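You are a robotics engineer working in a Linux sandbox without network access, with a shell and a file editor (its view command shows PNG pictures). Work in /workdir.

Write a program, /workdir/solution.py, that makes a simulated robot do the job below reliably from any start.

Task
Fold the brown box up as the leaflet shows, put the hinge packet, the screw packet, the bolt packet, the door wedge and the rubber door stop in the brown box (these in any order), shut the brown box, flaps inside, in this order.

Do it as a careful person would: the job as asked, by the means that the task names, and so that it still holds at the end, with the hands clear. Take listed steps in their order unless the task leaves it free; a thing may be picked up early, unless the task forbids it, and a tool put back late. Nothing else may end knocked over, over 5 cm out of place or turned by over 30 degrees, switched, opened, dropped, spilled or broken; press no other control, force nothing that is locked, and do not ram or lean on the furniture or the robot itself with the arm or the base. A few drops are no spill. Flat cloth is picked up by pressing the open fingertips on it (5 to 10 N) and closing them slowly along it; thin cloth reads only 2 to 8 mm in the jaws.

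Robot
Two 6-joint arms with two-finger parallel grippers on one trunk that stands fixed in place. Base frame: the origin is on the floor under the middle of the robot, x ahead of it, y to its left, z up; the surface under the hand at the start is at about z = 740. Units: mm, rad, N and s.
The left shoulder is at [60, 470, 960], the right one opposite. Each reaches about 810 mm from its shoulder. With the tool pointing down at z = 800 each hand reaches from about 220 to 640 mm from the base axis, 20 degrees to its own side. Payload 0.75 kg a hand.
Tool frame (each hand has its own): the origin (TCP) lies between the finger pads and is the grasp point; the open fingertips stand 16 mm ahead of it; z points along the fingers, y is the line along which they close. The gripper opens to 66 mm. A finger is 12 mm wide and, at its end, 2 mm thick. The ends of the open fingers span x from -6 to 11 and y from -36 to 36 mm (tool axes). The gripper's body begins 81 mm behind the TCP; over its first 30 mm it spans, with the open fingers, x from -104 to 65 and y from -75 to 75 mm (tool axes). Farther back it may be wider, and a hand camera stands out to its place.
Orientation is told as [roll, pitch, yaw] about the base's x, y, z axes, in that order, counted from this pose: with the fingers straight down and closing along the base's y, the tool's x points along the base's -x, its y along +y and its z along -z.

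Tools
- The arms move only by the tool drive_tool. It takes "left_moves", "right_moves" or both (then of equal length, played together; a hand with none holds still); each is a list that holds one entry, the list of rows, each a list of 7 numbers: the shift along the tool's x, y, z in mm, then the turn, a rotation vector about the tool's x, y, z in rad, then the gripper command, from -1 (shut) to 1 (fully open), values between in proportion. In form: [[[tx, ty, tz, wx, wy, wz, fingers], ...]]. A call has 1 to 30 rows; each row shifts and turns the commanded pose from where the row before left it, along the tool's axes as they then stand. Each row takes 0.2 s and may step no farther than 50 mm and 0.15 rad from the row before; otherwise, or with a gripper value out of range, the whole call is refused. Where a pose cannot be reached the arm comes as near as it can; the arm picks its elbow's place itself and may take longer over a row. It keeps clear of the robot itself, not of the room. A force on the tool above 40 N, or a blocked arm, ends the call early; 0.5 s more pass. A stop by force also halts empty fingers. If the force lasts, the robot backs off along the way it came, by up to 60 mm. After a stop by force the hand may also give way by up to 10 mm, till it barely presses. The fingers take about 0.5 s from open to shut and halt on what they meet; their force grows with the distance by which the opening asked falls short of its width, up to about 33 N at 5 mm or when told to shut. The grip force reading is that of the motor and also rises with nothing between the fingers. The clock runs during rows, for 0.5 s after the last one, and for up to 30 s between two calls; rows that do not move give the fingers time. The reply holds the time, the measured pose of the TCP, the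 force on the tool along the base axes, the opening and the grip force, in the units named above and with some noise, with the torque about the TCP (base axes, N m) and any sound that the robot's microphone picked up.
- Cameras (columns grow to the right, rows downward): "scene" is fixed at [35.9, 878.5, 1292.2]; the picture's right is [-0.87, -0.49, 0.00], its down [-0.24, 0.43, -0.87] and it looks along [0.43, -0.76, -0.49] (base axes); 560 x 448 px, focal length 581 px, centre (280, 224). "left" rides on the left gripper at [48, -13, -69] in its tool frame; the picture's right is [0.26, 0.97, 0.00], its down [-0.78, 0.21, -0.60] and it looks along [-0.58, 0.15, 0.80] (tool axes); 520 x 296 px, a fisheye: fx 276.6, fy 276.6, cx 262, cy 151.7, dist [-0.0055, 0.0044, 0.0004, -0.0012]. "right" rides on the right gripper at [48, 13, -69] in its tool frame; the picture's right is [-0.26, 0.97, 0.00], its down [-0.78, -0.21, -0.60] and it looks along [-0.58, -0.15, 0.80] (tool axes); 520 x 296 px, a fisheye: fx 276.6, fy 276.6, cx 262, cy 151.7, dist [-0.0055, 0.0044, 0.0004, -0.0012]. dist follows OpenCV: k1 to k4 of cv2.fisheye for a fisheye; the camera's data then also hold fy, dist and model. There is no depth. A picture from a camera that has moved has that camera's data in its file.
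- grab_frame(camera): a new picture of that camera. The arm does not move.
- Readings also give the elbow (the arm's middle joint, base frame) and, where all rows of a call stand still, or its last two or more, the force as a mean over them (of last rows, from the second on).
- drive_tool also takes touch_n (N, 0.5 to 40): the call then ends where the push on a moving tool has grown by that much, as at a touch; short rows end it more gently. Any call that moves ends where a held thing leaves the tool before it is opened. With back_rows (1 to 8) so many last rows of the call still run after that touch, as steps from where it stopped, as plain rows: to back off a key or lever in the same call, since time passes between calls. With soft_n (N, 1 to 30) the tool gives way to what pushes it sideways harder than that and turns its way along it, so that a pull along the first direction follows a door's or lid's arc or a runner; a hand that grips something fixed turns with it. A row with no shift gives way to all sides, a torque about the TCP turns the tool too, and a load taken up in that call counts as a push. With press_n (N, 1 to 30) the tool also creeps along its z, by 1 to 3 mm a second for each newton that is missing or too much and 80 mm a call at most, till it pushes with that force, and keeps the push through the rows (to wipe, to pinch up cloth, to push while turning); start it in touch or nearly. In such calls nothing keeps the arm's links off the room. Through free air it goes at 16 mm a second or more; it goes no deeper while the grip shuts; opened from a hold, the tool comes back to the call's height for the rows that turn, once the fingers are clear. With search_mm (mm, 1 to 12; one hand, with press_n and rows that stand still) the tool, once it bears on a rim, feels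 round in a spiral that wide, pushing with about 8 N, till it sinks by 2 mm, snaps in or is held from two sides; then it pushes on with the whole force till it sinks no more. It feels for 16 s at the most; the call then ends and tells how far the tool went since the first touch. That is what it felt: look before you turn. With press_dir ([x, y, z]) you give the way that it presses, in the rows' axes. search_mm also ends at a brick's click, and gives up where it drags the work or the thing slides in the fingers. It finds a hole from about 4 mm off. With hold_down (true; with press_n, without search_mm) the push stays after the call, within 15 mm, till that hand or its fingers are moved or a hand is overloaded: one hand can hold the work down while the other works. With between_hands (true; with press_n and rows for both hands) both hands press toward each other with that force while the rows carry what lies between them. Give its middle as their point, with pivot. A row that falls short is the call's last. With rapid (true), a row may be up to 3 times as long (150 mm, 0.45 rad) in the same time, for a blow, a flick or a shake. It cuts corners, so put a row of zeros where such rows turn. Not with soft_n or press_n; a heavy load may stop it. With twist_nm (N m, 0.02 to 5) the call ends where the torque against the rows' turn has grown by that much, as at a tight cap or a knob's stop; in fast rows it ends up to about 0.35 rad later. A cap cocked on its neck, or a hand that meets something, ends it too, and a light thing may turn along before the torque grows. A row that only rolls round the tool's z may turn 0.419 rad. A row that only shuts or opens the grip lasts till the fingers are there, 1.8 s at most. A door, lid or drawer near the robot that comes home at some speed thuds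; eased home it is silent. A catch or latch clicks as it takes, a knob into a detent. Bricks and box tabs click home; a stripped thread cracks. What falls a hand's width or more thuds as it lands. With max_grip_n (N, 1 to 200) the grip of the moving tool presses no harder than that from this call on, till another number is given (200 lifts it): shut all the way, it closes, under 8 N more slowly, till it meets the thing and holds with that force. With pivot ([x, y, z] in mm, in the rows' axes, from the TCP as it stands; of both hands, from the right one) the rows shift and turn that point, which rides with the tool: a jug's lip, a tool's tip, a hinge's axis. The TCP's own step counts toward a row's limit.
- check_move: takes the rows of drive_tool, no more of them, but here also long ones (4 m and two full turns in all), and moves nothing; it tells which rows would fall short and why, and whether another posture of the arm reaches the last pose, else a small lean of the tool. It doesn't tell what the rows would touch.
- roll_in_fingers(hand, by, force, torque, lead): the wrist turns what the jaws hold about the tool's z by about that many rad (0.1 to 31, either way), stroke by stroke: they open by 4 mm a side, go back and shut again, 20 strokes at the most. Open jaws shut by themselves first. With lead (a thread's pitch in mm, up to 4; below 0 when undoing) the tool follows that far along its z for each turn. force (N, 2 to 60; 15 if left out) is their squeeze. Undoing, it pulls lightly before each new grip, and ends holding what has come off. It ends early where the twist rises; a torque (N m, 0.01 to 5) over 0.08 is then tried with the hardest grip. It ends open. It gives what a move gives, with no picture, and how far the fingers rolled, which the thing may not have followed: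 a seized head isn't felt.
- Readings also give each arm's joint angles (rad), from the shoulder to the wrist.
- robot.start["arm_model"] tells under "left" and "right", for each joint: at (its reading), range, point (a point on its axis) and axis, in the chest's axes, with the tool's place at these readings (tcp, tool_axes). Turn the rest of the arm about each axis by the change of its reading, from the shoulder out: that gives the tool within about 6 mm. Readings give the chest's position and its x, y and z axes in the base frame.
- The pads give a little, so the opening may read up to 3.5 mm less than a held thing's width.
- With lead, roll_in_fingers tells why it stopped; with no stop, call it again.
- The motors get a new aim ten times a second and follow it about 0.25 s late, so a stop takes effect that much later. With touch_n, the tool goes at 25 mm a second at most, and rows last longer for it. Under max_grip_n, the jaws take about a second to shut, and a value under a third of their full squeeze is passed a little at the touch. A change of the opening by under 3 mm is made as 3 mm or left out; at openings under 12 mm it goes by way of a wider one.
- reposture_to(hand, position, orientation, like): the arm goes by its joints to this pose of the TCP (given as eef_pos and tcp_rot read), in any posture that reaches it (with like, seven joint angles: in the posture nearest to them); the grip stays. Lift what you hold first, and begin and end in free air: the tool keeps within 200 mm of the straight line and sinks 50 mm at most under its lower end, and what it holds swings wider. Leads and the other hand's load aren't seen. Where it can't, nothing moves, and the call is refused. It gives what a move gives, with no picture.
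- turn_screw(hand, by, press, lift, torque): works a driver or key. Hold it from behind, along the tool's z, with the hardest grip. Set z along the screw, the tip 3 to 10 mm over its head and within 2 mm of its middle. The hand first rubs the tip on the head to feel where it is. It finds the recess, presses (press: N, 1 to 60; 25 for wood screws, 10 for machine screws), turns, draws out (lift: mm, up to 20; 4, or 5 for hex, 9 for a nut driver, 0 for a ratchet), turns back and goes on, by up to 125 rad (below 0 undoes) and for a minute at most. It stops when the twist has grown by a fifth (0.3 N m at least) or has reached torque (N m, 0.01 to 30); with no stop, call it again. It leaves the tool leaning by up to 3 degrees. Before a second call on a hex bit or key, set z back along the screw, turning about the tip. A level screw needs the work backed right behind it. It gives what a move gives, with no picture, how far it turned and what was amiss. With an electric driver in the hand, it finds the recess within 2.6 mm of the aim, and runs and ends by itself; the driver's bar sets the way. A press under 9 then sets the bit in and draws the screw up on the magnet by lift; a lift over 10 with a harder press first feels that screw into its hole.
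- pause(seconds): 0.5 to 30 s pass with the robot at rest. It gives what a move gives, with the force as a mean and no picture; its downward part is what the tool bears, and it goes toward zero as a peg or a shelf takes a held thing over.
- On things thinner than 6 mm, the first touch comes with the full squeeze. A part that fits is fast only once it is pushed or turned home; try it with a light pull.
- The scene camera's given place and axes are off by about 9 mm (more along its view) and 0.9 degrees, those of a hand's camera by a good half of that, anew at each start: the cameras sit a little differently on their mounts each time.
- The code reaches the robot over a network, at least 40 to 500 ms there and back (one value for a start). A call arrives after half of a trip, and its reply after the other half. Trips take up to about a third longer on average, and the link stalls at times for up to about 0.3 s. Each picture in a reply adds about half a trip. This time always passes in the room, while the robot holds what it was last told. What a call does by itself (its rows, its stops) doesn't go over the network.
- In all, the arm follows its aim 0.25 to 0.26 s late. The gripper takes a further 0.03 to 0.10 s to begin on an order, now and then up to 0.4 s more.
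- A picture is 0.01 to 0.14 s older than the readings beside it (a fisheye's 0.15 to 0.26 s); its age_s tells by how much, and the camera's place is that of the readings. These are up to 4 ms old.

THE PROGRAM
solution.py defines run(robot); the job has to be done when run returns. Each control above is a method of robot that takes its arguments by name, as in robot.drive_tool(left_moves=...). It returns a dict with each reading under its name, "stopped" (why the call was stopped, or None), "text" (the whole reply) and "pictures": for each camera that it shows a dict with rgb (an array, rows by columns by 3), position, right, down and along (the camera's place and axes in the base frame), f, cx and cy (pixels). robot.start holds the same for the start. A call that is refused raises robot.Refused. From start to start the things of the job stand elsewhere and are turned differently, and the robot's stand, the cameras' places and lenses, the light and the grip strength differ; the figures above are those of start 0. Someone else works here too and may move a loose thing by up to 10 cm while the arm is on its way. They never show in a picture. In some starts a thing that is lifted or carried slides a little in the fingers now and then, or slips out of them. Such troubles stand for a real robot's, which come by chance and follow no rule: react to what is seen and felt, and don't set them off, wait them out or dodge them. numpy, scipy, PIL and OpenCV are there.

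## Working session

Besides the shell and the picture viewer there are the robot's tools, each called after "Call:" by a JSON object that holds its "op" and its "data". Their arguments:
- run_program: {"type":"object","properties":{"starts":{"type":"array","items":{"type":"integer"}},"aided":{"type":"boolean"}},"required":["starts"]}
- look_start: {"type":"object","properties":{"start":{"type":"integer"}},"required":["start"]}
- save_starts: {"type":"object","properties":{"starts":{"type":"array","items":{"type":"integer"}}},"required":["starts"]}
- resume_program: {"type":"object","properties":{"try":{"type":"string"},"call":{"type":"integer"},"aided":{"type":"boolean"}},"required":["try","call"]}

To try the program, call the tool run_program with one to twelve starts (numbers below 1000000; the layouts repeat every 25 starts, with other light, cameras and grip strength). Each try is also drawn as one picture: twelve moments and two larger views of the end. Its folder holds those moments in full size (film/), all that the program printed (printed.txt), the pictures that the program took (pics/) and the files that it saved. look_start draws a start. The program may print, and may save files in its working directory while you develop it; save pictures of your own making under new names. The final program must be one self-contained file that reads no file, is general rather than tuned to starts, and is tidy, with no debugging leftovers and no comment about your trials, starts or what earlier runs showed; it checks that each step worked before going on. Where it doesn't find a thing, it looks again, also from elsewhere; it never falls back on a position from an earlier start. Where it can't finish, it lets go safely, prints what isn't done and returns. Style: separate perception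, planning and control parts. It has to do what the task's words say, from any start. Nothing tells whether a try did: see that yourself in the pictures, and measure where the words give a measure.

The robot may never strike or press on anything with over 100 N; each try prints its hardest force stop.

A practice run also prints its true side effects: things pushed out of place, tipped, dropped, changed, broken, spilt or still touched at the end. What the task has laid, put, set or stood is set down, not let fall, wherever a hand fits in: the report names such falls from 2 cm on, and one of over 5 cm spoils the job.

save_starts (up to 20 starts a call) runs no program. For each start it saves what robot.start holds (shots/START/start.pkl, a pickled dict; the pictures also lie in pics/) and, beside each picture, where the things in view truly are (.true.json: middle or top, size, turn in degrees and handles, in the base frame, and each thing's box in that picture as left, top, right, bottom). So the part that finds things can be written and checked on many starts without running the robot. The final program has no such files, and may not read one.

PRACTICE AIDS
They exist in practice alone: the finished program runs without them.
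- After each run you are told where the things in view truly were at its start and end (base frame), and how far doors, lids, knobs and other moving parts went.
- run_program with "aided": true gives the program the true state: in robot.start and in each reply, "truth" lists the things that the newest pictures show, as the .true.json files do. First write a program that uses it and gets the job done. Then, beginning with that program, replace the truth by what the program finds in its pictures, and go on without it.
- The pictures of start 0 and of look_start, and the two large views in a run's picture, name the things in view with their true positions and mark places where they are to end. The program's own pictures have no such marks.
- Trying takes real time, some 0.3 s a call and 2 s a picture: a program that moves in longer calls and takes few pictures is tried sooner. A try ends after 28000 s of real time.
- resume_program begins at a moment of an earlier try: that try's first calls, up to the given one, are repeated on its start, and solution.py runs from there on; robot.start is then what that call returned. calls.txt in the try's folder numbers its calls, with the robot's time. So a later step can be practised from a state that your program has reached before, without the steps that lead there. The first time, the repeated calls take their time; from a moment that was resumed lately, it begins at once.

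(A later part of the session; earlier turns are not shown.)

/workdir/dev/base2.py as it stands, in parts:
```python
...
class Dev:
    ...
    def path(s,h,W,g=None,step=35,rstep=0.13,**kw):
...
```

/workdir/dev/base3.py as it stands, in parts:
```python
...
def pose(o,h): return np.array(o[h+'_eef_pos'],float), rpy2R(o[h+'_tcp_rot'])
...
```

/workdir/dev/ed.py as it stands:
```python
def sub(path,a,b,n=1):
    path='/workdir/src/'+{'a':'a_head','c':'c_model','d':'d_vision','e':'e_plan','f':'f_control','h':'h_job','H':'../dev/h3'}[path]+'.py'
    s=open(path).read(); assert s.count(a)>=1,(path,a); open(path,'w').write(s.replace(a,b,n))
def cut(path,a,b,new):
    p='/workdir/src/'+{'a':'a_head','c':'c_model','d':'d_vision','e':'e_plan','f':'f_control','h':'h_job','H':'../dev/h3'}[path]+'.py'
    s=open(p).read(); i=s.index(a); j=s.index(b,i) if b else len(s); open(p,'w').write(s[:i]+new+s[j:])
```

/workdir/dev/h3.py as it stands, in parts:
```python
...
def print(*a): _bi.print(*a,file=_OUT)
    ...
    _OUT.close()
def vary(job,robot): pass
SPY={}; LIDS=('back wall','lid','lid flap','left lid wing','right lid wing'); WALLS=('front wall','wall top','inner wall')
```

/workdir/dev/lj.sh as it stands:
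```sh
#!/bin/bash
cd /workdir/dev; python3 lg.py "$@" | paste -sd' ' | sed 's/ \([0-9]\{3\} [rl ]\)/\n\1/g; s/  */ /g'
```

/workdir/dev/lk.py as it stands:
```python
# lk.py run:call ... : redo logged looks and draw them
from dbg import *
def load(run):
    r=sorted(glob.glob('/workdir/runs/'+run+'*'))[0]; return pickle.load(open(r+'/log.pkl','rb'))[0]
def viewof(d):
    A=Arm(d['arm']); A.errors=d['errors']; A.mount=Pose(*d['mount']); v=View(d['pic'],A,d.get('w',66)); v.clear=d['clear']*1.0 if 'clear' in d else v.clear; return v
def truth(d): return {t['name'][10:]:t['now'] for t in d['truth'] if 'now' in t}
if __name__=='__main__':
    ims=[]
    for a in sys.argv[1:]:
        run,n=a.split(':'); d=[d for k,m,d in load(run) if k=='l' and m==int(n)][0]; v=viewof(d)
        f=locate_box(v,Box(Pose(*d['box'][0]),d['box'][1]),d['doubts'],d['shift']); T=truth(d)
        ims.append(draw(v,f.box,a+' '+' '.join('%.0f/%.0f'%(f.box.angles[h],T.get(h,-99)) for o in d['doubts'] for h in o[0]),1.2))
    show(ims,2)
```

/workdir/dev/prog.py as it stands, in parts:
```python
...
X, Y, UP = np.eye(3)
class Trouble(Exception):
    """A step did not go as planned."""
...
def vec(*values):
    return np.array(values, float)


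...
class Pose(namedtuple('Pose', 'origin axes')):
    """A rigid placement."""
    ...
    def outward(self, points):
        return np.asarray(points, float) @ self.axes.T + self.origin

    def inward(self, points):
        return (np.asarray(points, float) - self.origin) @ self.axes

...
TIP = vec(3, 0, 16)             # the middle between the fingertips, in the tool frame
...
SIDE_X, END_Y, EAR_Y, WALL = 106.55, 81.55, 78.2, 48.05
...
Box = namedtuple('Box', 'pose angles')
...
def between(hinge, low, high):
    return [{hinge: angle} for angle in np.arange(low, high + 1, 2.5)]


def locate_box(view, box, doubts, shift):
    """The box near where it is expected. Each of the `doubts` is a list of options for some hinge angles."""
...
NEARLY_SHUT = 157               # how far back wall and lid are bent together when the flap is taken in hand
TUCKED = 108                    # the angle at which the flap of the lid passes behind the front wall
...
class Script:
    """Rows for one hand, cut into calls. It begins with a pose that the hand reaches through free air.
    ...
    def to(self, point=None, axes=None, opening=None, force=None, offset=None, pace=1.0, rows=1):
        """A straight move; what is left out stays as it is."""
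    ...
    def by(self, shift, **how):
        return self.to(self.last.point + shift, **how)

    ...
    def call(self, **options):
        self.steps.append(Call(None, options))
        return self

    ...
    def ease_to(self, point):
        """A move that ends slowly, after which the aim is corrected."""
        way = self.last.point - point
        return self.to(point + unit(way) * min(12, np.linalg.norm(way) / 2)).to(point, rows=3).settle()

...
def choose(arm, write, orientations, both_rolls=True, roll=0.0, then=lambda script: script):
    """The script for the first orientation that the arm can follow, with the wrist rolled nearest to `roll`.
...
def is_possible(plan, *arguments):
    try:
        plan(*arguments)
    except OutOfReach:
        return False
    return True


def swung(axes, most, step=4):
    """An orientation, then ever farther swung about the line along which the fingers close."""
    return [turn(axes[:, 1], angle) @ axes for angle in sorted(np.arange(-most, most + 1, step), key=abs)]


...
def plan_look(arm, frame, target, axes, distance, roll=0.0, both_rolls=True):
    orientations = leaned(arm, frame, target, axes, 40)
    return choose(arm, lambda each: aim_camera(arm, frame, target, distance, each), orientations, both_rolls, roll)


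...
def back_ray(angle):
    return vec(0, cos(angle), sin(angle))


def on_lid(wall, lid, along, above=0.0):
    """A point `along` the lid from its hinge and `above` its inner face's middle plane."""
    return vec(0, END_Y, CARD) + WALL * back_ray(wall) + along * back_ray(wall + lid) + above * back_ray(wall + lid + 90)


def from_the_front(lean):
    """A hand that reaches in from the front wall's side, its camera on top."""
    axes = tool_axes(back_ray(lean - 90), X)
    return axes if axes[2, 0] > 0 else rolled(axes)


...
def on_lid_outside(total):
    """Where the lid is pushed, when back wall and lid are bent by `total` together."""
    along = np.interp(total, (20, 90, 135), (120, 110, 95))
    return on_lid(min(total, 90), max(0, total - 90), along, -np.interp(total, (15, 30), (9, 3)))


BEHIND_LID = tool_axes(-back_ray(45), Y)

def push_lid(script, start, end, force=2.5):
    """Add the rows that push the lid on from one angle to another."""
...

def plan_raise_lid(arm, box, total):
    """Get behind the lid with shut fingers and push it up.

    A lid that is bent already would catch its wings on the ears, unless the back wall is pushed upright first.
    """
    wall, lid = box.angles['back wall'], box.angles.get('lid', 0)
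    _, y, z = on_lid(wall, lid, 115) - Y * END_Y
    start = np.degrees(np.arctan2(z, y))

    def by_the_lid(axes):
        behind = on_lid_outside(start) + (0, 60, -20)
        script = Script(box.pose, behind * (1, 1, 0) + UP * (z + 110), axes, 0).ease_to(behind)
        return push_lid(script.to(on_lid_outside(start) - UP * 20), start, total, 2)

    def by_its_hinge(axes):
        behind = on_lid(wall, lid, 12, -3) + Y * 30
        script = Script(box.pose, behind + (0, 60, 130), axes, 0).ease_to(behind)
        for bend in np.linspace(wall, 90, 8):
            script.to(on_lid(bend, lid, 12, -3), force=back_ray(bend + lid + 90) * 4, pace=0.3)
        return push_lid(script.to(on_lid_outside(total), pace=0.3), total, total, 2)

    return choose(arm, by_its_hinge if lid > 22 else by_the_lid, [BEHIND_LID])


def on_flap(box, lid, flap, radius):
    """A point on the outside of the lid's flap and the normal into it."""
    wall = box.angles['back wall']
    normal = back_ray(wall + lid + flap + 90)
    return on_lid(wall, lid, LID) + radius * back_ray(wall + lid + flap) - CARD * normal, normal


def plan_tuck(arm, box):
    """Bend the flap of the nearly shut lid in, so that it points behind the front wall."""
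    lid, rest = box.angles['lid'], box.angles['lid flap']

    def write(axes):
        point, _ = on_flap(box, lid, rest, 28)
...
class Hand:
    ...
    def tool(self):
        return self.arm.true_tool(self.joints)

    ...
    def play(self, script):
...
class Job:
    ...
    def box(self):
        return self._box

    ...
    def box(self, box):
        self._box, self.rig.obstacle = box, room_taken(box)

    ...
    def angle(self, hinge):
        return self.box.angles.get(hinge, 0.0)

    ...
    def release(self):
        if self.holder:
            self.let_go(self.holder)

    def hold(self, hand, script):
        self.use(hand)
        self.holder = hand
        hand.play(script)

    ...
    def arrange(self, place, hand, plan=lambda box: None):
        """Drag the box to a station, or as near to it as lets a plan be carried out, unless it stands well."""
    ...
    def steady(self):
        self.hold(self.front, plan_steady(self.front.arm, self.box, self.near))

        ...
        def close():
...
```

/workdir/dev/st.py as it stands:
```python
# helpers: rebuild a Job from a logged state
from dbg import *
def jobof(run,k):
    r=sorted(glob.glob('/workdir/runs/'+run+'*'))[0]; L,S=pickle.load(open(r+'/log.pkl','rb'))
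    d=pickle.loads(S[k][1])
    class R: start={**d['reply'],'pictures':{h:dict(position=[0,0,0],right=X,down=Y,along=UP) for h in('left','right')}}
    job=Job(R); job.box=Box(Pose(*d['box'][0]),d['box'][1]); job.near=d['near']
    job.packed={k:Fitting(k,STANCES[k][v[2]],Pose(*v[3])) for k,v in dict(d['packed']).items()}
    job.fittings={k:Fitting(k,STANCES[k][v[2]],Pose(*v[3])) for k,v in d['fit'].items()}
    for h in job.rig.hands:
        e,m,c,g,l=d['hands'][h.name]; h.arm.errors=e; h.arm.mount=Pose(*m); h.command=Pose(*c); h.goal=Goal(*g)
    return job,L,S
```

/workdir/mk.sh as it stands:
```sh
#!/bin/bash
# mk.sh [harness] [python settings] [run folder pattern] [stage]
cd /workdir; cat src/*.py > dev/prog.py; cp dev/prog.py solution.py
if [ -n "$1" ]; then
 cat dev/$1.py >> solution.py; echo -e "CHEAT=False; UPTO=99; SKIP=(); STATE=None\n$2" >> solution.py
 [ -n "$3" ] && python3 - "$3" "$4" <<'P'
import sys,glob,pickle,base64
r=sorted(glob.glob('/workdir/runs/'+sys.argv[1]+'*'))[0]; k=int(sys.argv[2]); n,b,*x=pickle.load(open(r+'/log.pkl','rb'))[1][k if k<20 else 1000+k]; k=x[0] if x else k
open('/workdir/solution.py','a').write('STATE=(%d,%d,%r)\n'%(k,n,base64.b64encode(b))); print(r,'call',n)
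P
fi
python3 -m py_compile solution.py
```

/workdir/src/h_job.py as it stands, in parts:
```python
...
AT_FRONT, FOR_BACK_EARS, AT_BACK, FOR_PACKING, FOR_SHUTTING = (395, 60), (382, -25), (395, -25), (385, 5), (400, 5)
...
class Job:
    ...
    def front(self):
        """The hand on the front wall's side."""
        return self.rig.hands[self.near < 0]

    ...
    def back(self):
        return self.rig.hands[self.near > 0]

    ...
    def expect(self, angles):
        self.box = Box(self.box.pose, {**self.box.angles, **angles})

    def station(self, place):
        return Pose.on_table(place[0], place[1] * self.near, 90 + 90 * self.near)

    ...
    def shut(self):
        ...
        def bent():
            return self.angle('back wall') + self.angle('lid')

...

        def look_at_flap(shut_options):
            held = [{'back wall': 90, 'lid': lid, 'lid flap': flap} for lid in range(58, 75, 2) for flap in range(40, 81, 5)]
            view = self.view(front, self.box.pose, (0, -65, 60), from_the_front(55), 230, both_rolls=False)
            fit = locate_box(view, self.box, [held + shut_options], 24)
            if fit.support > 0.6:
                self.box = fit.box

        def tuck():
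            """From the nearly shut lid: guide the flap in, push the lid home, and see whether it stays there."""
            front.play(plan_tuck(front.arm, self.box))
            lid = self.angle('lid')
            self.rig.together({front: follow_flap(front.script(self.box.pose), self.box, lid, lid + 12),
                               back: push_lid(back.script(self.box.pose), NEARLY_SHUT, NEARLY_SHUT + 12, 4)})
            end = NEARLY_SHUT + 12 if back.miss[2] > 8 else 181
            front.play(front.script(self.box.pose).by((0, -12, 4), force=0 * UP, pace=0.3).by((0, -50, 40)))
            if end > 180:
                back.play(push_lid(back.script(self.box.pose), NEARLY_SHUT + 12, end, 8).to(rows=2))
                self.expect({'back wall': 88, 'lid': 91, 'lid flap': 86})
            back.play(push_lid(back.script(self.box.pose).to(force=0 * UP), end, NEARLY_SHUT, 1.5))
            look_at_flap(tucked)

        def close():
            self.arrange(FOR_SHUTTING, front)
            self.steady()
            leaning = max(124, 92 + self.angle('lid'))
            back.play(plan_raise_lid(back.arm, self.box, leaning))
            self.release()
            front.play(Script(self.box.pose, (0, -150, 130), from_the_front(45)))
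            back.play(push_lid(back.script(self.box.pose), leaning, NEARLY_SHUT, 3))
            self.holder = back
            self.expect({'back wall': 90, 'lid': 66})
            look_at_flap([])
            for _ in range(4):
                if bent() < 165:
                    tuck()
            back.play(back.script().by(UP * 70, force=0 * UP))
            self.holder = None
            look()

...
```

View /workdir/v/a.png

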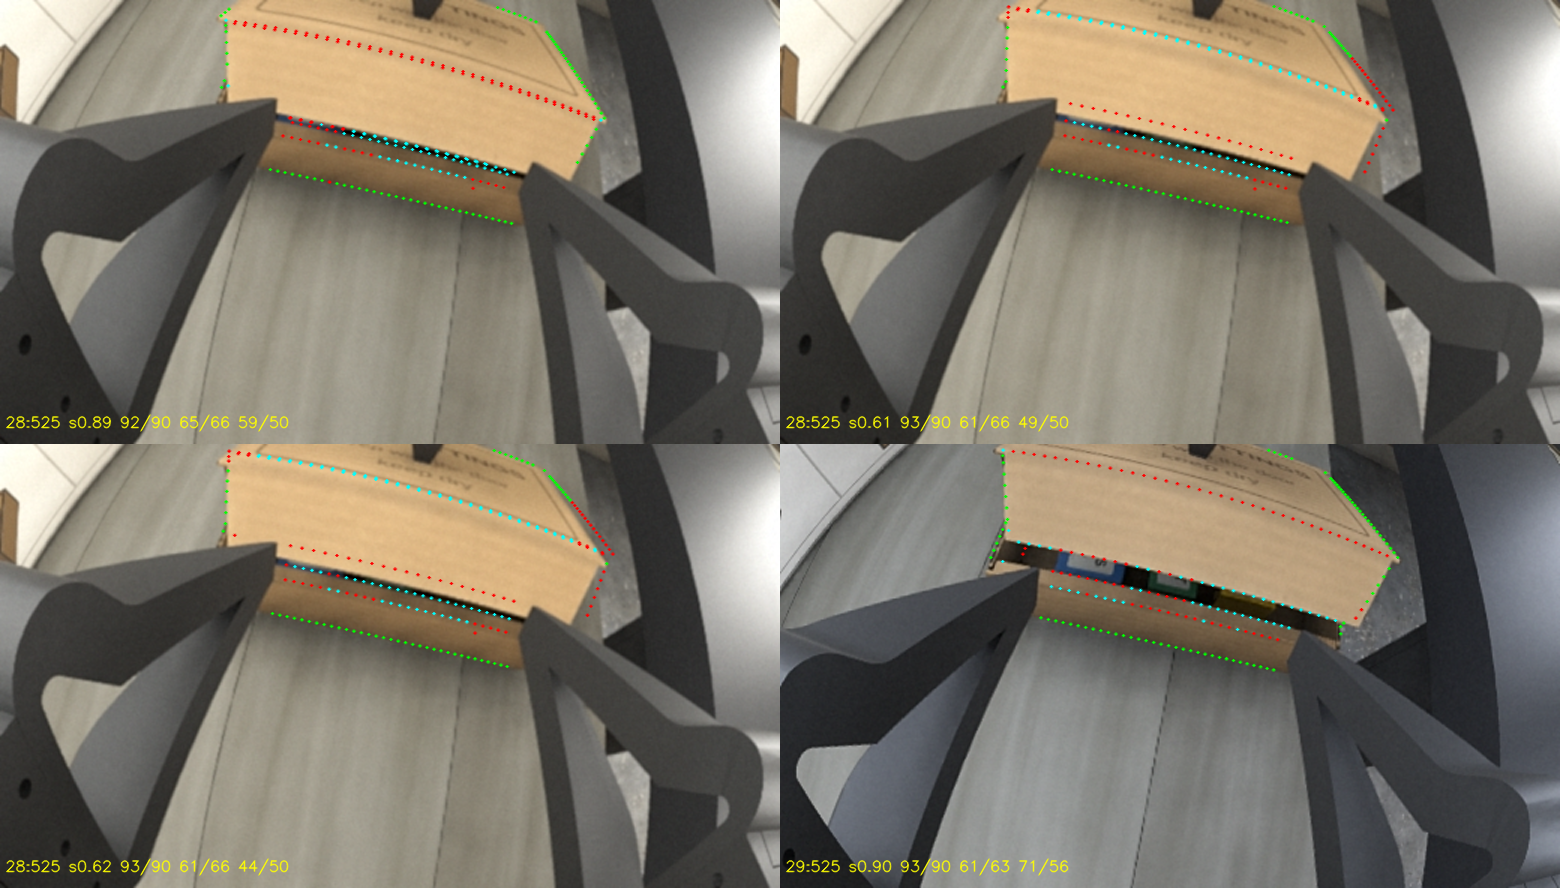

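```bash
cd /workdir/dev && cat > t4.py <<'P'
from lk import *
import time
tucked = [{'back wall': 88, 'lid': lid, 'lid flap': 88} for lid in range(86, 97, 2)]
def go(a,mode,off=0):
    run,n=a.split(':'); d=[d for k,m,d in load(run) if k=='l' and m==int(n)][0]; v=viewof(d); t=time.time(); T=truth(d)
    held=[{'back wall': 90, 'lid': T['lid']+.5+off, 'lid flap': flap} for flap in range(40, 81, 5)]
    doubts,exp=([between('lid flap',40,80)],{'lid':T['lid']+.5+off}) if mode==0 else ([held+tucked],tucked[2])
    f=locate_box(v,Box(Pose(*d['box'][0]),{**d['box'][1],**(exp or {})}),doubts,24)
    print(a,mode,'s%.2f/%d'%(f.support,f.count),np.round(f.box.pose.origin-d['fit'][0][0],1),np.round(f.box.pose.origin-d['box'][0][0],1),' '.join('%s %.0f(%.0f)/%.0f'%(h,f.box.angles[h],d['fit'][1][h],T.get(h,-99)) for h in tucked[0]),round(time.time()-t,1))
for a in ['070_start'+x for x in '25:511 27:528 28:525 29:525 32:525 42:521'.split()]+['067:550','069:581']: go(a,0); go(a,1); go(a,1,-1.5)
P
python3 t4.py; cd ..; for s in 27:527 32:524 42:520; do dev/lj.sh 070_start${s%:*} ${s#*:} ${s#*:} lr| cut -c1-170; done; dev/lj.sh 069 580 580 lr
```

```text
070_start25:511 0 s0.94/88 [-0.8  1.2  2.7] [1.5 1.3 1. ] back wall 91(91)/90 lid 63(62)/64 lid flap 53(48)/52 1.2
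070_start25:511 1 s0.94/87 [-0.7  1.   2.6] [1.5 1.2 1. ] back wall 92(91)/90 lid 62(62)/64 lid flap 56(48)/52 1.3
070_start25:511 1 s0.83/66 [-0.3  0.2  0.3] [ 2.   0.3 -1.4] back wall 93(91)/90 lid 59(62)/64 lid flap 54(48)/52 1.3
070_start27:528 0 s0.79/70 [-0.1  0.1 -0.2] [ 3.  -0.1  3.7] back wall 92(91)/90 lid 67(67)/67 lid flap 59(56)/57 1.2
070_start27:528 1 s0.42/38 [-3.4 -0.7  1.7] [-0.3 -0.9  5.6] back wall 93(91)/90 lid 88(67)/67 lid flap 88(56)/57 1.3
070_start27:528 1 s0.42/38 [-3.4 -0.7  1.7] [-0.3 -0.9  5.6] back wall 93(91)/90 lid 88(67)/67 lid flap 88(56)/57 1.3
070_start28:525 0 s0.65/49 [14.1  3.8  8.1] [17.3  8.6  8.7] back wall 90(92)/90 lid 67(65)/66 lid flap 79(59)/50 1.1
070_start28:525 1 s0.51/43 [-2.4  0.9  2.1] [0.8 5.8 2.6] back wall 94(92)/90 lid 82(65)/66 lid flap 88(59)/50 1.2
070_start28:525 1 s0.51/43 [-2.4  0.9  2.1] [0.8 5.8 2.6] back wall 94(92)/90 lid 82(65)/66 lid flap 88(59)/50 1.2
070_start29:525 0 s0.67/55 [9.8 2.8 6.4] [13.6  3.1  6.7] back wall 90(92)/90 lid 64(59)/63 lid flap 33(58)/56 1.2
070_start29:525 1 s0.92/79 [-0.7  0.5  1.5] [3.2 0.8 1.7] back wall 92(92)/90 lid 61(59)/63 lid flap 59(58)/56 1.3
070_start29:525 1 s0.51/46 [-3.1  0.7  2.1] [0.8 0.9 2.3] back wall 91(92)/90 lid 84(59)/63 lid flap 88(58)/56 1.3
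070_start32:525 0 s0.57/47 [12.9  2.   5.7] [15.3  4.1  9.2] back wall 89(92)/90 lid 68(66)/67 lid flap 77(59)/55 1.2
070_start32:525 1 s0.49/43 [-4.7  1.3  2.6] [-2.3  3.4  6.1] back wall 94(92)/90 lid 86(66)/67 lid flap 88(59)/55 1.2
070_start32:525 1 s0.49/43 [-4.7  1.3  2.6] [-2.3  3.4  6.1] back wall 94(92)/90 lid 86(66)/67 lid flap 88(59)/55 1.2
070_start42:521 0 s0.86/71 [-0.3 -0.2 -0.5] [ 1.  -0.1  0.9] back wall 91(92)/90 lid 68(67)/68 lid flap 56(60)/57 1.2
070_start42:521 1 s0.49/41 [-1.7  0.2  0.4] [-0.5  0.4  1.9] back wall 92(92)/90 lid 89(67)/68 lid flap 88(60)/57 1.2
070_start42:521 1 s0.49/41 [-1.7  0.2  0.4] [-0.5  0.4  1.9] back wall 92(92)/90 lid 89(67)/68 lid flap 88(60)/57 1.2
067:550 0 s0.91/88 [-0.9  0.9  1.8] [3.3 5.5 1.1] back wall 92(91)/90 lid 65(64)/66 lid flap 59(56)/56 1.3
067:550 1 s0.51/48 [-1.5  0.8  1.7] [2.8 5.4 1. ] back wall 92(91)/90 lid 86(64)/66 lid flap 88(56)/56 1.3
067:550 1 s0.51/48 [-1.5  0.8  1.7] [2.8 5.4 1. ] back wall 92(91)/90 lid 86(64)/66 lid flap 88(56)/56 1.3
069:581 0 s0.92/83 [-0.  -0.1 -0.3] [ 5.  -0.6  0.6] back wall 91(91)/90 lid 67(67)/67 lid flap 58(61)/63 1.2
069:581 1 s0.55/50 [-1.7  0.3  0.8] [ 3.3 -0.1  1.7] back wall 91(91)/90 lid 90(67)/67 lid flap 88(61)/63 1.3
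069:581 1 s0.55/50 [-1.7  0.3  0.8] [ 3.3 -0.1  1.7] back wall 91(91)/90 lid 90(67)/67 lid flap 88(61)/63 0.9
527 l [2 -4 85] [2 -4 85] z[-0 -28] F[-2 4 3] w0.0 g24 r [55 -149 164] [-10 -148 164] z[0 56] F[-5 -1 1] w65.5 g0 
524 l [13 -149 162] [-52 -149 162] z[-0 56] F[5 -2 2] w65.5 g0 r [-3 -7 88] [-3 -7 88] z[-1 -28] F[4 6 2] w0.0 g26 
520 l [15 -149 162] [-51 -148 162] z[1 56] F[4 -2 1] w66.1 g0 r [-4 -4 83] [-4 -4 83] z[-0 -27] F[5 6 3] w0.0 g18 
 -> 407,3,741 y-178 t0 lid67.2 fl63.0 llw97.5 bw90.5 rlw96.4
```

```bash
cd /workdir && python3 - <<'P'
import sys; sys.path.insert(0,'dev')
from ed import *
cut('h','''        def look_at_flap(''','''        def tuck():''','''        def look_at_flap(*others):
            """The lid lies against the finger that has pushed it, unless it is in one of the other states."""
            lid = lid_under(self.box.pose.inward(back.tool.outward(TIP)))
            held = [{'back wall': 90, 'lid': lid, 'lid flap': flap} for flap in range(40, 81, 5)]
            self.expect(held[4])
            view = self.view(front, self.box.pose, (0, -60, 30), from_the_front(35), 280, both_rolls=False)
            fit = locate_box(view, self.box, [held + list(others)], 24)
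            if fit.support > 0.7:
                self.box = fit.box
            if bent() < 168:
                self.expect({'back wall': 90, 'lid': lid_under(self.box.pose.inward(back.tool.outward(TIP)))})

''')
sub('h','''                self.expect({'back wall': 88, 'lid': 91, 'lid flap': 86})
''','')
sub('h','look_at_flap(tucked)','look_at_flap(*tucked)')
sub('h','''            self.expect({'back wall': 90, 'lid': 66})
            look_at_flap([])
            for _ in range(4):
                if bent() < 165:''','''            look_at_flap()
            for _ in range(3):
                if bent() < 168:''')
sub('e','''BEHIND_LID = ''','''def lid_under(tip):
    """The angle of the lid when it bears against a fingertip and the back wall is upright."""
    _, y, z = tip - on_lid(90, 0, 0)
    return np.degrees(np.arctan2(-y, z)) + 0.6


BEHIND_LID = ''')
sub('H','''def vary(job,robot): pass''','''def vary(job,robot): pass
def force_retries(job,robot):
    m=int(robot.start['left_eef_pos'][0])%4; print('mode',m); pt=plan_tuck; ff=follow_flap; c=[0]
    def tuck(arm,box):
        global TUCKED
        c[0]+=1; TUCKED=(72 if m==0 else 88) if c[0]==1 and m<2 else 108
        if c[0]==2 and m==1: raise Trouble('forced')
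        return pt(arm,box)
    globals()['plan_tuck']=tuck''')
P
./mk.sh; sed -n '/    def shut/,/# ---- The fittings/p' src/h_job.py; cat > dev/t6.py <<'P'
from st import *
for run in ('070_start25','070_start27'):
  job,L,S=jobof(run,9); job.box=Box(job.station(FOR_SHUTTING),job.box.angles)
  for dx in (-30,-15,0,15,30):
    b=Box(job.station((400+dx,5)),job.box.angles); s=Box(b.pose,{**b.angles,'back wall':52,'lid':49}); h=Box(b.pose,{**b.angles,'back wall':90,'lid':66,'lid flap':66})
    print(run,dx,is_possible(plan_steady,job.front.arm,b,job.near),is_possible(plan_raise_lid,job.back.arm,b,124),is_possible(plan_raise_lid,job.back.arm,s,141),is_possible(plan_tuck,job.front.arm,h),
      np.round(plan_look(job.front.arm,b.pose,vec(0,-60,30),from_the_front(35),280,0,False).last.point))
print(lid_under(vec(0,-8,93)),lid_under(vec(0,-6,89)),lid_under(vec(0,-4,83)))
P
cd dev; python3 t6.py
```

```text
    def shut(self):
        front, back = self.front, self.back
        tucked = [{'back wall': 88, 'lid': lid, 'lid flap': 88} for lid in range(78, 97, 2)]

        def bent():
            return self.angle('back wall') + self.angle('lid')

        def look():
            ajar = [{'back wall': wall, 'lid': lid, 'lid flap': 55} for wall in (35, 45, 55, 70) for lid in range(wall - 35, wall + 11, 6)]
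            self.look(front, (0, -60, 30), X, [tucked + ajar, between('lid flap', 20, 90)], back_ray(-62))

        def look_at_flap(*others):
            """The lid lies against the finger that has pushed it, unless it is in one of the other states."""
            lid = lid_under(self.box.pose.inward(back.tool.outward(TIP)))
            held = [{'back wall': 90, 'lid': lid, 'lid flap': flap} for flap in range(40, 81, 5)]
            self.expect(held[4])
            view = self.view(front, self.box.pose, (0, -60, 30), from_the_front(35), 280, both_rolls=False)
            fit = locate_box(view, self.box, [held + list(others)], 24)
            if fit.support > 0.7:
                self.box = fit.box
            if bent() < 168:
                self.expect({'back wall': 90, 'lid': lid_under(self.box.pose.inward(back.tool.outward(TIP)))})

        def tuck():
            """From the nearly shut lid: guide the flap in, push the lid home, and see whether it stays there."""
            front.play(plan_tuck(front.arm, self.box))
            lid = self.angle('lid')
            self.rig.together({front: follow_flap(front.script(self.box.pose), self.box, lid, lid + 12),
                               back: push_lid(back.script(self.box.pose), NEARLY_SHUT, NEARLY_SHUT + 12, 4)})
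            end = NEARLY_SHUT + 12 if back.miss[2] > 8 else 181
            front.play(front.script(self.box.pose).by((0, -12, 4), force=0 * UP, pace=0.3).by((0, -50, 40)))
            if end > 180:
                back.play(push_lid(back.script(self.box.pose), NEARLY_SHUT + 12, end, 8).to(rows=2))
            back.play(push_lid(back.script(self.box.pose).to(force=0 * UP), end, NEARLY_SHUT, 1.5))
            look_at_flap(*tucked)

        def close():
            self.arrange(FOR_SHUTTING, front)
            self.steady()
            leaning = max(124, 92 + self.angle('lid'))
            back.play(plan_raise_lid(back.arm, self.box, leaning))
            self.release()
            front.play(Script(self.box.pose, (0, -150, 130), from_the_front(45)))
            back.play(push_lid(back.script(self.box.pose), leaning, NEARLY_SHUT, 3))
            self.holder = back
            look_at_flap()
            for _ in range(3):
                if bent() < 168:
                    tuck()
            back.play(back.script().by(UP * 70, force=0 * UP))
            self.holder = None
            look()

        def press():
            self.use(front).play(plan_press(front.arm, self.box.pose, vec(0, -55, 55), 12))
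            look()

        self.look_at_lid()
        self.until(lambda: bent() > 173, lambda: press() if bent() > 162 else close(), 5, 'shutting the lid', look)

    # ---- The fittings
070_start25 -30 True True True True [ -26. -115.  203.]
070_start25 -15 True True True True [ -26. -115.  203.]
070_start25 0 True True True True [ -26. -115.  203.]
070_start25 15 True True True True [ -26. -115.  203.]
070_start25 30 True True True True [ -26. -115.  203.]
070_start27 -30 True True True True [  27. -116.  203.]
070_start27 -15 True True True True [  27. -116.  203.]
070_start27 0 True True True True [  27. -116.  203.]
070_start27 15 True True True True [  27. -116.  203.]
070_start27 30 True True True True [  27. -116.  203.]
64.665395688002 66.2893139357302 69.1864614427839
```

```bash
cd /workdir && python3 - <<'P'
import sys; sys.path.insert(0,'dev')
from ed import *
cut('h','''        def close():
            self.arrange(FOR_SHUTTING''','''            self.holder = back
''','''        def close():
            self.arrange(FOR_SHUTTING, front)
            if self.angle('lid') > 22:
                leaning = 92 + self.angle('lid')
                self.hold(front, plan_fence(front.arm, self.box))
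                back.play(plan_raise_bent_lid(back.arm, self.box, leaning))
                front.play(front.script(self.box.pose).by((0, -50, 10)).to((0, -150, 130)))
            else:
                leaning = 124
                self.steady()
                back.play(plan_raise_lid(back.arm, self.box, leaning))
                self.release()
                front.play(Script(self.box.pose, (0, -150, 130), from_the_front(45)))
            back.play(push_lid(back.script(self.box.pose), leaning, NEARLY_SHUT, 3))
''')
cut('e','def plan_raise_lid(','def on_flap(','''def plan_raise_lid(arm, box, total):
    """Get behind the lid with shut fingers and push it up."""
    _, y, z = on_lid(box.angles['back wall'], box.angles.get('lid', 0), 115) - Y * END_Y
    start = np.degrees(np.arctan2(z, y))
    behind = on_lid_outside(start) + (0, 60, -20)

    def write(axes):
        script = Script(box.pose, behind * (1, 1, 0) + UP * (z + 110), axes, 0).ease_to(behind)
        return push_lid(script.to(on_lid_outside(start) - UP * 20), start, total, 2)

    return choose(arm, write, [BEHIND_LID])


def plan_raise_bent_lid(arm, box, total):
    """The same for a lid that has sprung open: the back wall has to be upright first, or the wings catch on the ears."""
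    wall, lid = box.angles['back wall'], box.angles['lid']
    behind = on_lid(wall, lid, 12, -3) + Y * 30

    def write(axes):
        script = Script(box.pose, behind + (0, 60, 130), axes, 0).ease_to(behind)
        for bend in np.linspace(wall, 90, 8):
            script.to(on_lid(bend, lid, 12, -3), force=back_ray(bend + lid + 90) * 4, pace=0.3)
        return push_lid(script.to(on_lid_outside(total), pace=0.3), total, total, 2)

    return choose(arm, write, [BEHIND_LID])


def plan_fence(arm, box):
    """Stand the fingertips before the front wall, so that the box cannot slide that way."""
    def write(axes):
        return Script(box.pose, (0, -170, 90), axes).ease_to(vec(0, -105, 32)).to((0, -90, 32), pace=0.3).call()

    return choose(arm, write, swung(from_the_front(45), 8), both_rolls=False)


''')
P
./mk.sh; cd dev; sed -i 's/is_possible(plan_raise_lid,job.back.arm,s,141)/is_possible(plan_raise_bent_lid,job.back.arm,s,141),is_possible(plan_fence,job.front.arm,s)/' t6.py; python3 t6.py; cd ..; ./mk.sh h3 "CHEAT=False; vary=force_retries; SPY={9:LIDS}"
```

```text
070_start25 -30 True True True True True [ -26. -115.  203.]
070_start25 -15 True True True True True [ -26. -115.  203.]
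070_start25 0 True True True True True [ -26. -115.  203.]
070_start25 15 True True True True True [ -26. -115.  203.]
070_start25 30 True True True True True [ -26. -115.  203.]
070_start27 -30 True True True True True [  27. -116.  203.]
070_start27 -15 True True True True True [  27. -116.  203.]
070_start27 0 True True True True True [  27. -116.  203.]
070_start27 15 True True True True True [  27. -116.  203.]
070_start27 30 True True True True True [  27. -116.  203.]
64.665395688002 66.2893139357302 69.1864614427839
```

Call:
{"op": "run_program", "data": {"starts": [31,34,35,36,37,38,39,40,44,45,46,47], "aided": true}}

```text
start 31: the program ran to its end; ended at 1608 s after 577 calls; force stops 0; side effects: none; picture: runs/073_start31/film.png
truly, at the start (base frame, mm): brown box middle [388.0, 30.0, 741.0], turned -171.0 degrees; hinge packet middle [333.0, 364.0, 749.0], turned -179.0 degrees; brown box inside top [388.0, 28.0, 743.0], turned -171.0 degrees; screw packet middle [515.0, 355.0, 750.0], turned -168.0 degrees; bolt packet middle [590.0, 448.0, 749.0], turned -107.0 degrees; door wedge middle [495.0, -326.0, 750.0], turned -97.0 degrees; rubber door stop middle [568.0, -359.0, 750.0], turned 53.0 degrees; brown box lid middle [422.0, -174.0, 741.0], turned to 0.0 degrees (shut 90.0, open 0.0); brown box back wall middle [405.0, -75.0, 741.0], turned to -0.0 degrees (shut 90.0, open 0.0); brown box right lid wing middle [303.0, -196.0, 741.0], turned to 0.0 degrees (shut 90.0, open 0.0); brown box right back ear middle [276.0, -95.0, 741.0], turned to 0.0 degrees (shut 90.0, open 0.0); brown box lid flap middle [437.0, -269.0, 741.0], turned to 0.0 degrees (shut 90.0, open 0.0); brown box left lid wing middle [541.0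, -157.0, 741.0], turned to 0.0 degrees (shut 90.0, open 0.0); brown box left back ear middle [534.0, -53.0, 741.0], turned to 0.0 degrees (shut 90.0, open 0.0); brown box right side middle [259.0, 8.0, 741.0], turned to 0.0 degrees (shut 90.0, open 0.0); brown box left side middle [517.0, 51.0, 741.0], turned to 0.0 degrees (shut 90.0, open 0.0)
truly, at the end (base frame, mm): brown box middle [406.0, 59.0, 742.0], turned 180.0 degrees; hinge packet middle [333.0, 364.0, 749.0], turned -179.0 degrees; brown box inside top [406.0, 58.0, 743.0], turned 180.0 degrees; screw packet middle [515.0, 355.0, 750.0], turned -168.0 degrees; bolt packet middle [482.0, 479.0, 749.0], turned -107.0 degrees; door wedge middle [462.0, -414.0, 750.0], turned 180.0 degrees; rubber door stop middle [568.0, -359.0, 750.0], turned 53.0 degrees; brown box inner wall middle [407.0, 153.0, 799.0], turned to 80.7 degrees (shut 90.0, open 0.0); brown box wall top middle [407.0, 172.0, 783.0], turned to 14.1 degrees (shut 90.0, open 0.0); brown box front wall middle [407.0, 156.0, 761.0], turned to 52.2 degrees (shut 90.0, open 0.0); brown box right front ear middle [329.0, 140.0, 767.0], turned to 86.7 degrees (shut 90.0, open 0.0); brown box left front ear middle [486.0, 139.0, 767.0], turned to 85.3 degrees (shut 90.0, open 0.0); brown box right side middle [299.0, 60.0, 766.0], turned to 87.8 degrees (shut 90.0, open 0.0); brown box left side middle [514.0, 59.0, 766.0], turned to 86.1 degrees (shut 90.0, open 0.0); brown box right back ear middle [325.0, -21.0, 766.0], turned to 84.6 degrees (shut 90.0, open 0.0); brown box lid flap middle [404.0, -243.0, 742.0], turned to 0.4 degrees (shut 90.0, open 0.0)
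truly, parts that move: brown box lid turns from 90 (shut) to 0 (open) degrees: 0 at the start, -0.2 to 1 on the way, 0 at the end; brown box back wall turns from 90 (shut) to 0 (open) degrees: -0 at the start, -1.3 to 0.3 on the way, 0 at the end; brown box right lid wing turns from 90 (shut) to 0 (open) degrees: 0 at the start, 0 to 0.9 on the way, 0.7 at the end; brown box right back ear turns from 90 (shut) to 0 (open) degrees: 0 at the start, -33.7 to 161.8 on the way, 84.6 at the end; brown box lid flap turns from 90 (shut) to 0 (open) degrees: 0 at the start, 0 to 0.5 on the way, 0.4 at the end; brown box left lid wing turns from 90 (shut) to 0 (open) degrees: 0 at the start, 0 to 0.9 on the way, 0.7 at the end; brown box left back ear turns from 90 (shut) to 0 (open) degrees: 0 at the start, -26.2 to 158.5 on the way, 82.8 at the end; brown box right side turns from 90 (shut) to 0 (open) degrees: 0 at the start, 0 to 150.9 on the way, 87.8 at the end

start 34: the program ran to its end; ended at 1344 s after 576 calls; force stops 2, the hardest at 40 N; side effects: none; picture: runs/073_start34/film.png
truly, at the start (base frame, mm): brown box middle [426.0, 80.0, 741.0], turned -172.0 degrees; hinge packet middle [318.0, 479.0, 749.0], turned 157.0 degrees; brown box inside top [427.0, 79.0, 743.0], turned -172.0 degrees; screw packet middle [510.0, 386.0, 750.0], turned -40.0 degrees; bolt packet middle [412.0, 380.0, 749.0], turned -124.0 degrees; door wedge middle [380.0, -433.0, 750.0], turned 75.0 degrees; rubber door stop middle [478.0, -282.0, 750.0], turned -101.0 degrees; brown box inner wall middle [404.0, 239.0, 741.0], turned to -0.0 degrees (shut 90.0, open 0.0); brown box wall top middle [408.0, 212.0, 741.0], turned to -0.0 degrees (shut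 90.0, open 0.0); brown box front wall middle [412.0, 185.0, 741.0], turned to -0.0 degrees (shut 90.0, open 0.0); brown box left front ear middle [541.0, 205.0, 741.0], turned to -0.0 degrees (shut 90.0, open 0.0); brown box right back ear middle [312.0, -42.0, 741.0], turned to 0.0 degrees (shut 90.0, open 0.0); brown box right lid wing middle [336.0, -144.0, 741.0], turned to 0.0 degrees (shut 90.0, open 0.0); brown box right front ear middle [282.0, 168.0, 741.0], turned to -0.0 degrees (shut 90.0, open 0.0); brown box right side middle [297.0, 62.0, 741.0], turned to 0.0 degrees (shut 90.0, open 0.0); brown box left side middle [556.0, 99.0, 741.0], turned to 0.0 degrees (shut 90.0, open 0.0)
truly, at the end (base frame, mm): brown box middle [398.0, 27.0, 741.0], turned -179.0 degrees; brown box inside top [398.0, 25.0, 743.0], turned -179.0 degrees; brown box wall top middle [397.0, 105.0, 790.0], turned to 88.1 degrees (shut 90.0, open 0.0); brown box front wall middle [397.0, 109.0, 766.0], turned to 89.4 degrees (shut 90.0, open 0.0); brown box inner wall middle [397.0, 102.0, 766.0], turned to 91.0 degrees (shut 90.0, open 0.0); brown box back wall middle [399.0, -56.0, 766.0], turned to 87.5 degrees (shut 90.0, open 0.0); brown box lid middle [398.0, 20.0, 788.0], turned to 93.9 degrees (shut 90.0, open 0.0); brown box right side middle [292.0, 25.0, 766.0], turned to 90.3 degrees (shut 90.0, open 0.0)
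truly, parts that move: brown box inner wall turns from 90 (shut) to 0 (open) degrees: -0 at the start, -1.4 to 109 on the way, 91 at the end; brown box wall top turns from 90 (shut) to 0 (open) degrees: -0 at the start, -0 to 97.1 on the way, 88.1 at the end; brown box front wall turns from 90 (shut) to 0 (open) degrees: -0 at the start, -0.2 to 90.4 on the way, 89.4 at the end; brown box left front ear turns from 90 (shut) to 0 (open) degrees: -0 at the start, -25.3 to 159.9 on the way, 89.6 at the end; brown box right back ear turns from 90 (shut) to 0 (open) degrees: 0 at the start, -29.5 to 162.4 on the way, 89.4 at the end; brown box right lid wing turns from 90 (shut) to 0 (open) degrees: 0 at the start, 0 to 172 on the way, 98.2 at the end; brown box right front ear turns from 90 (shut) to 0 (open) degrees: -0 at the start, -29.3 to 162 on the way, 89.6 at the end; brown box right side turns from 90 (shut) to 0 (open) degrees: 0 at the start, 0 to 149.8 on the way, 90.3 at the end

start 35: the program ran to its end; ended at 1391 s after 592 calls; force stops 0; side effects: none; picture: runs/073_start35/film.png
truly, at the start (base frame, mm): brown box middle [379.0, 87.0, 741.0], turned -164.0 degrees; hinge packet middle [434.0, 329.0, 749.0], turned -39.0 degrees; brown box inside top [380.0, 86.0, 743.0], turned -164.0 degrees; screw packet middle [262.0, 322.0, 750.0], turned -34.0 degrees; bolt packet middle [379.0, 424.0, 749.0], turned 177.0 degrees; door wedge middle [295.0, -266.0, 750.0], turned -51.0 degrees; rubber door stop middle [476.0, -268.0, 750.0], turned -143.0 degrees; brown box right back ear middle [283.0, -50.0, 741.0], turned to 0.0 degrees (shut 90.0, open 0.0); brown box back wall middle [409.0, -14.0, 741.0], turned to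 -0.0 degrees (shut 90.0, open 0.0); brown box right lid wing middle [322.0, -147.0, 741.0], turned to 0.0 degrees (shut 90.0, open 0.0); brown box lid middle [437.0, -111.0, 741.0], turned to 0.0 degrees (shut 90.0, open 0.0); brown box right side middle [254.0, 51.0, 741.0], turned to 0.0 degrees (shut 90.0, open 0.0); brown box lid flap middle [464.0, -203.0, 741.0], turned to 0.0 degrees (shut 90.0, open 0.0); brown box inner wall middle [335.0, 241.0, 741.0], turned to -0.0 degrees (shut 90.0, open 0.0); brown box left back ear middle [534.0, 23.0, 741.0], turned to 0.0 degrees (shut 90.0, open 0.0); brown box wall top middle [342.0, 215.0, 741.0], turned to -0.0 degrees (shut 90.0, open 0.0)
truly, at the end (base frame, mm): brown box middle [407.0, -14.0, 741.0], turned 176.0 degrees; brown box inside top [406.0, -16.0, 743.0], turned 176.0 degrees; brown box back wall middle [401.0, -97.0, 766.0], turned to 87.4 degrees (shut 90.0, open 0.0); brown box wall top middle [411.0, 64.0, 790.0], turned to 88.8 degrees (shut 90.0, open 0.0); brown box front wall middle [412.0, 68.0, 766.0], turned to 89.4 degrees (shut 90.0, open 0.0); brown box inner wall middle [411.0, 61.0, 766.0], turned to 90.4 degrees (shut 90.0, open 0.0); brown box lid flap middle [411.0, 56.0, 767.0], turned to 86.2 degrees (shut 90.0, open 0.0); brown box lid middle [406.0, -21.0, 788.0], turned to 93.5 degrees (shut 90.0, open 0.0); brown box right lid wing middle [306.0, -12.0, 770.0], turned to 95.4 degrees (shut 90.0, open 0.0)
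truly, parts that move: brown box right back ear turns from 90 (shut) to 0 (open) degrees: 0 at the start, -30.3 to 161 on the way, 89.4 at the end; brown box back wall turns from 90 (shut) to 0 (open) degrees: -0 at the start, -0.8 to 90.6 on the way, 87.4 at the end; brown box right lid wing turns from 90 (shut) to 0 (open) degrees: 0 at the start, 0 to 170.5 on the way, 95.4 at the end; brown box lid turns from 90 (shut) to 0 (open) degrees: 0 at the start, -0.8 to 93.9 on the way, 93.5 at the end; brown box right side turns from 90 (shut) to 0 (open) degrees: 0 at the start, 0 to 149.9 on the way, 90.2 at the end; brown box lid flap turns from 90 (shut) to 0 (open) degrees: 0 at the start, 0 to 127.8 on the way, 86.2 at the end; brown box inner wall turns from 90 (shut) to 0 (open) degrees: -0 at the start, -0 to 109.8 on the way, 90.4 at the end; brown box left back ear turns from 90 (shut) to 0 (open) degrees: 0 at the start, -26.7 to 158.2 on the way, 89.4 at the end

start 36: the program ran to its end; ended at 1381 s after 576 calls; force stops 0; side effects: none; picture: runs/073_start36/film.png
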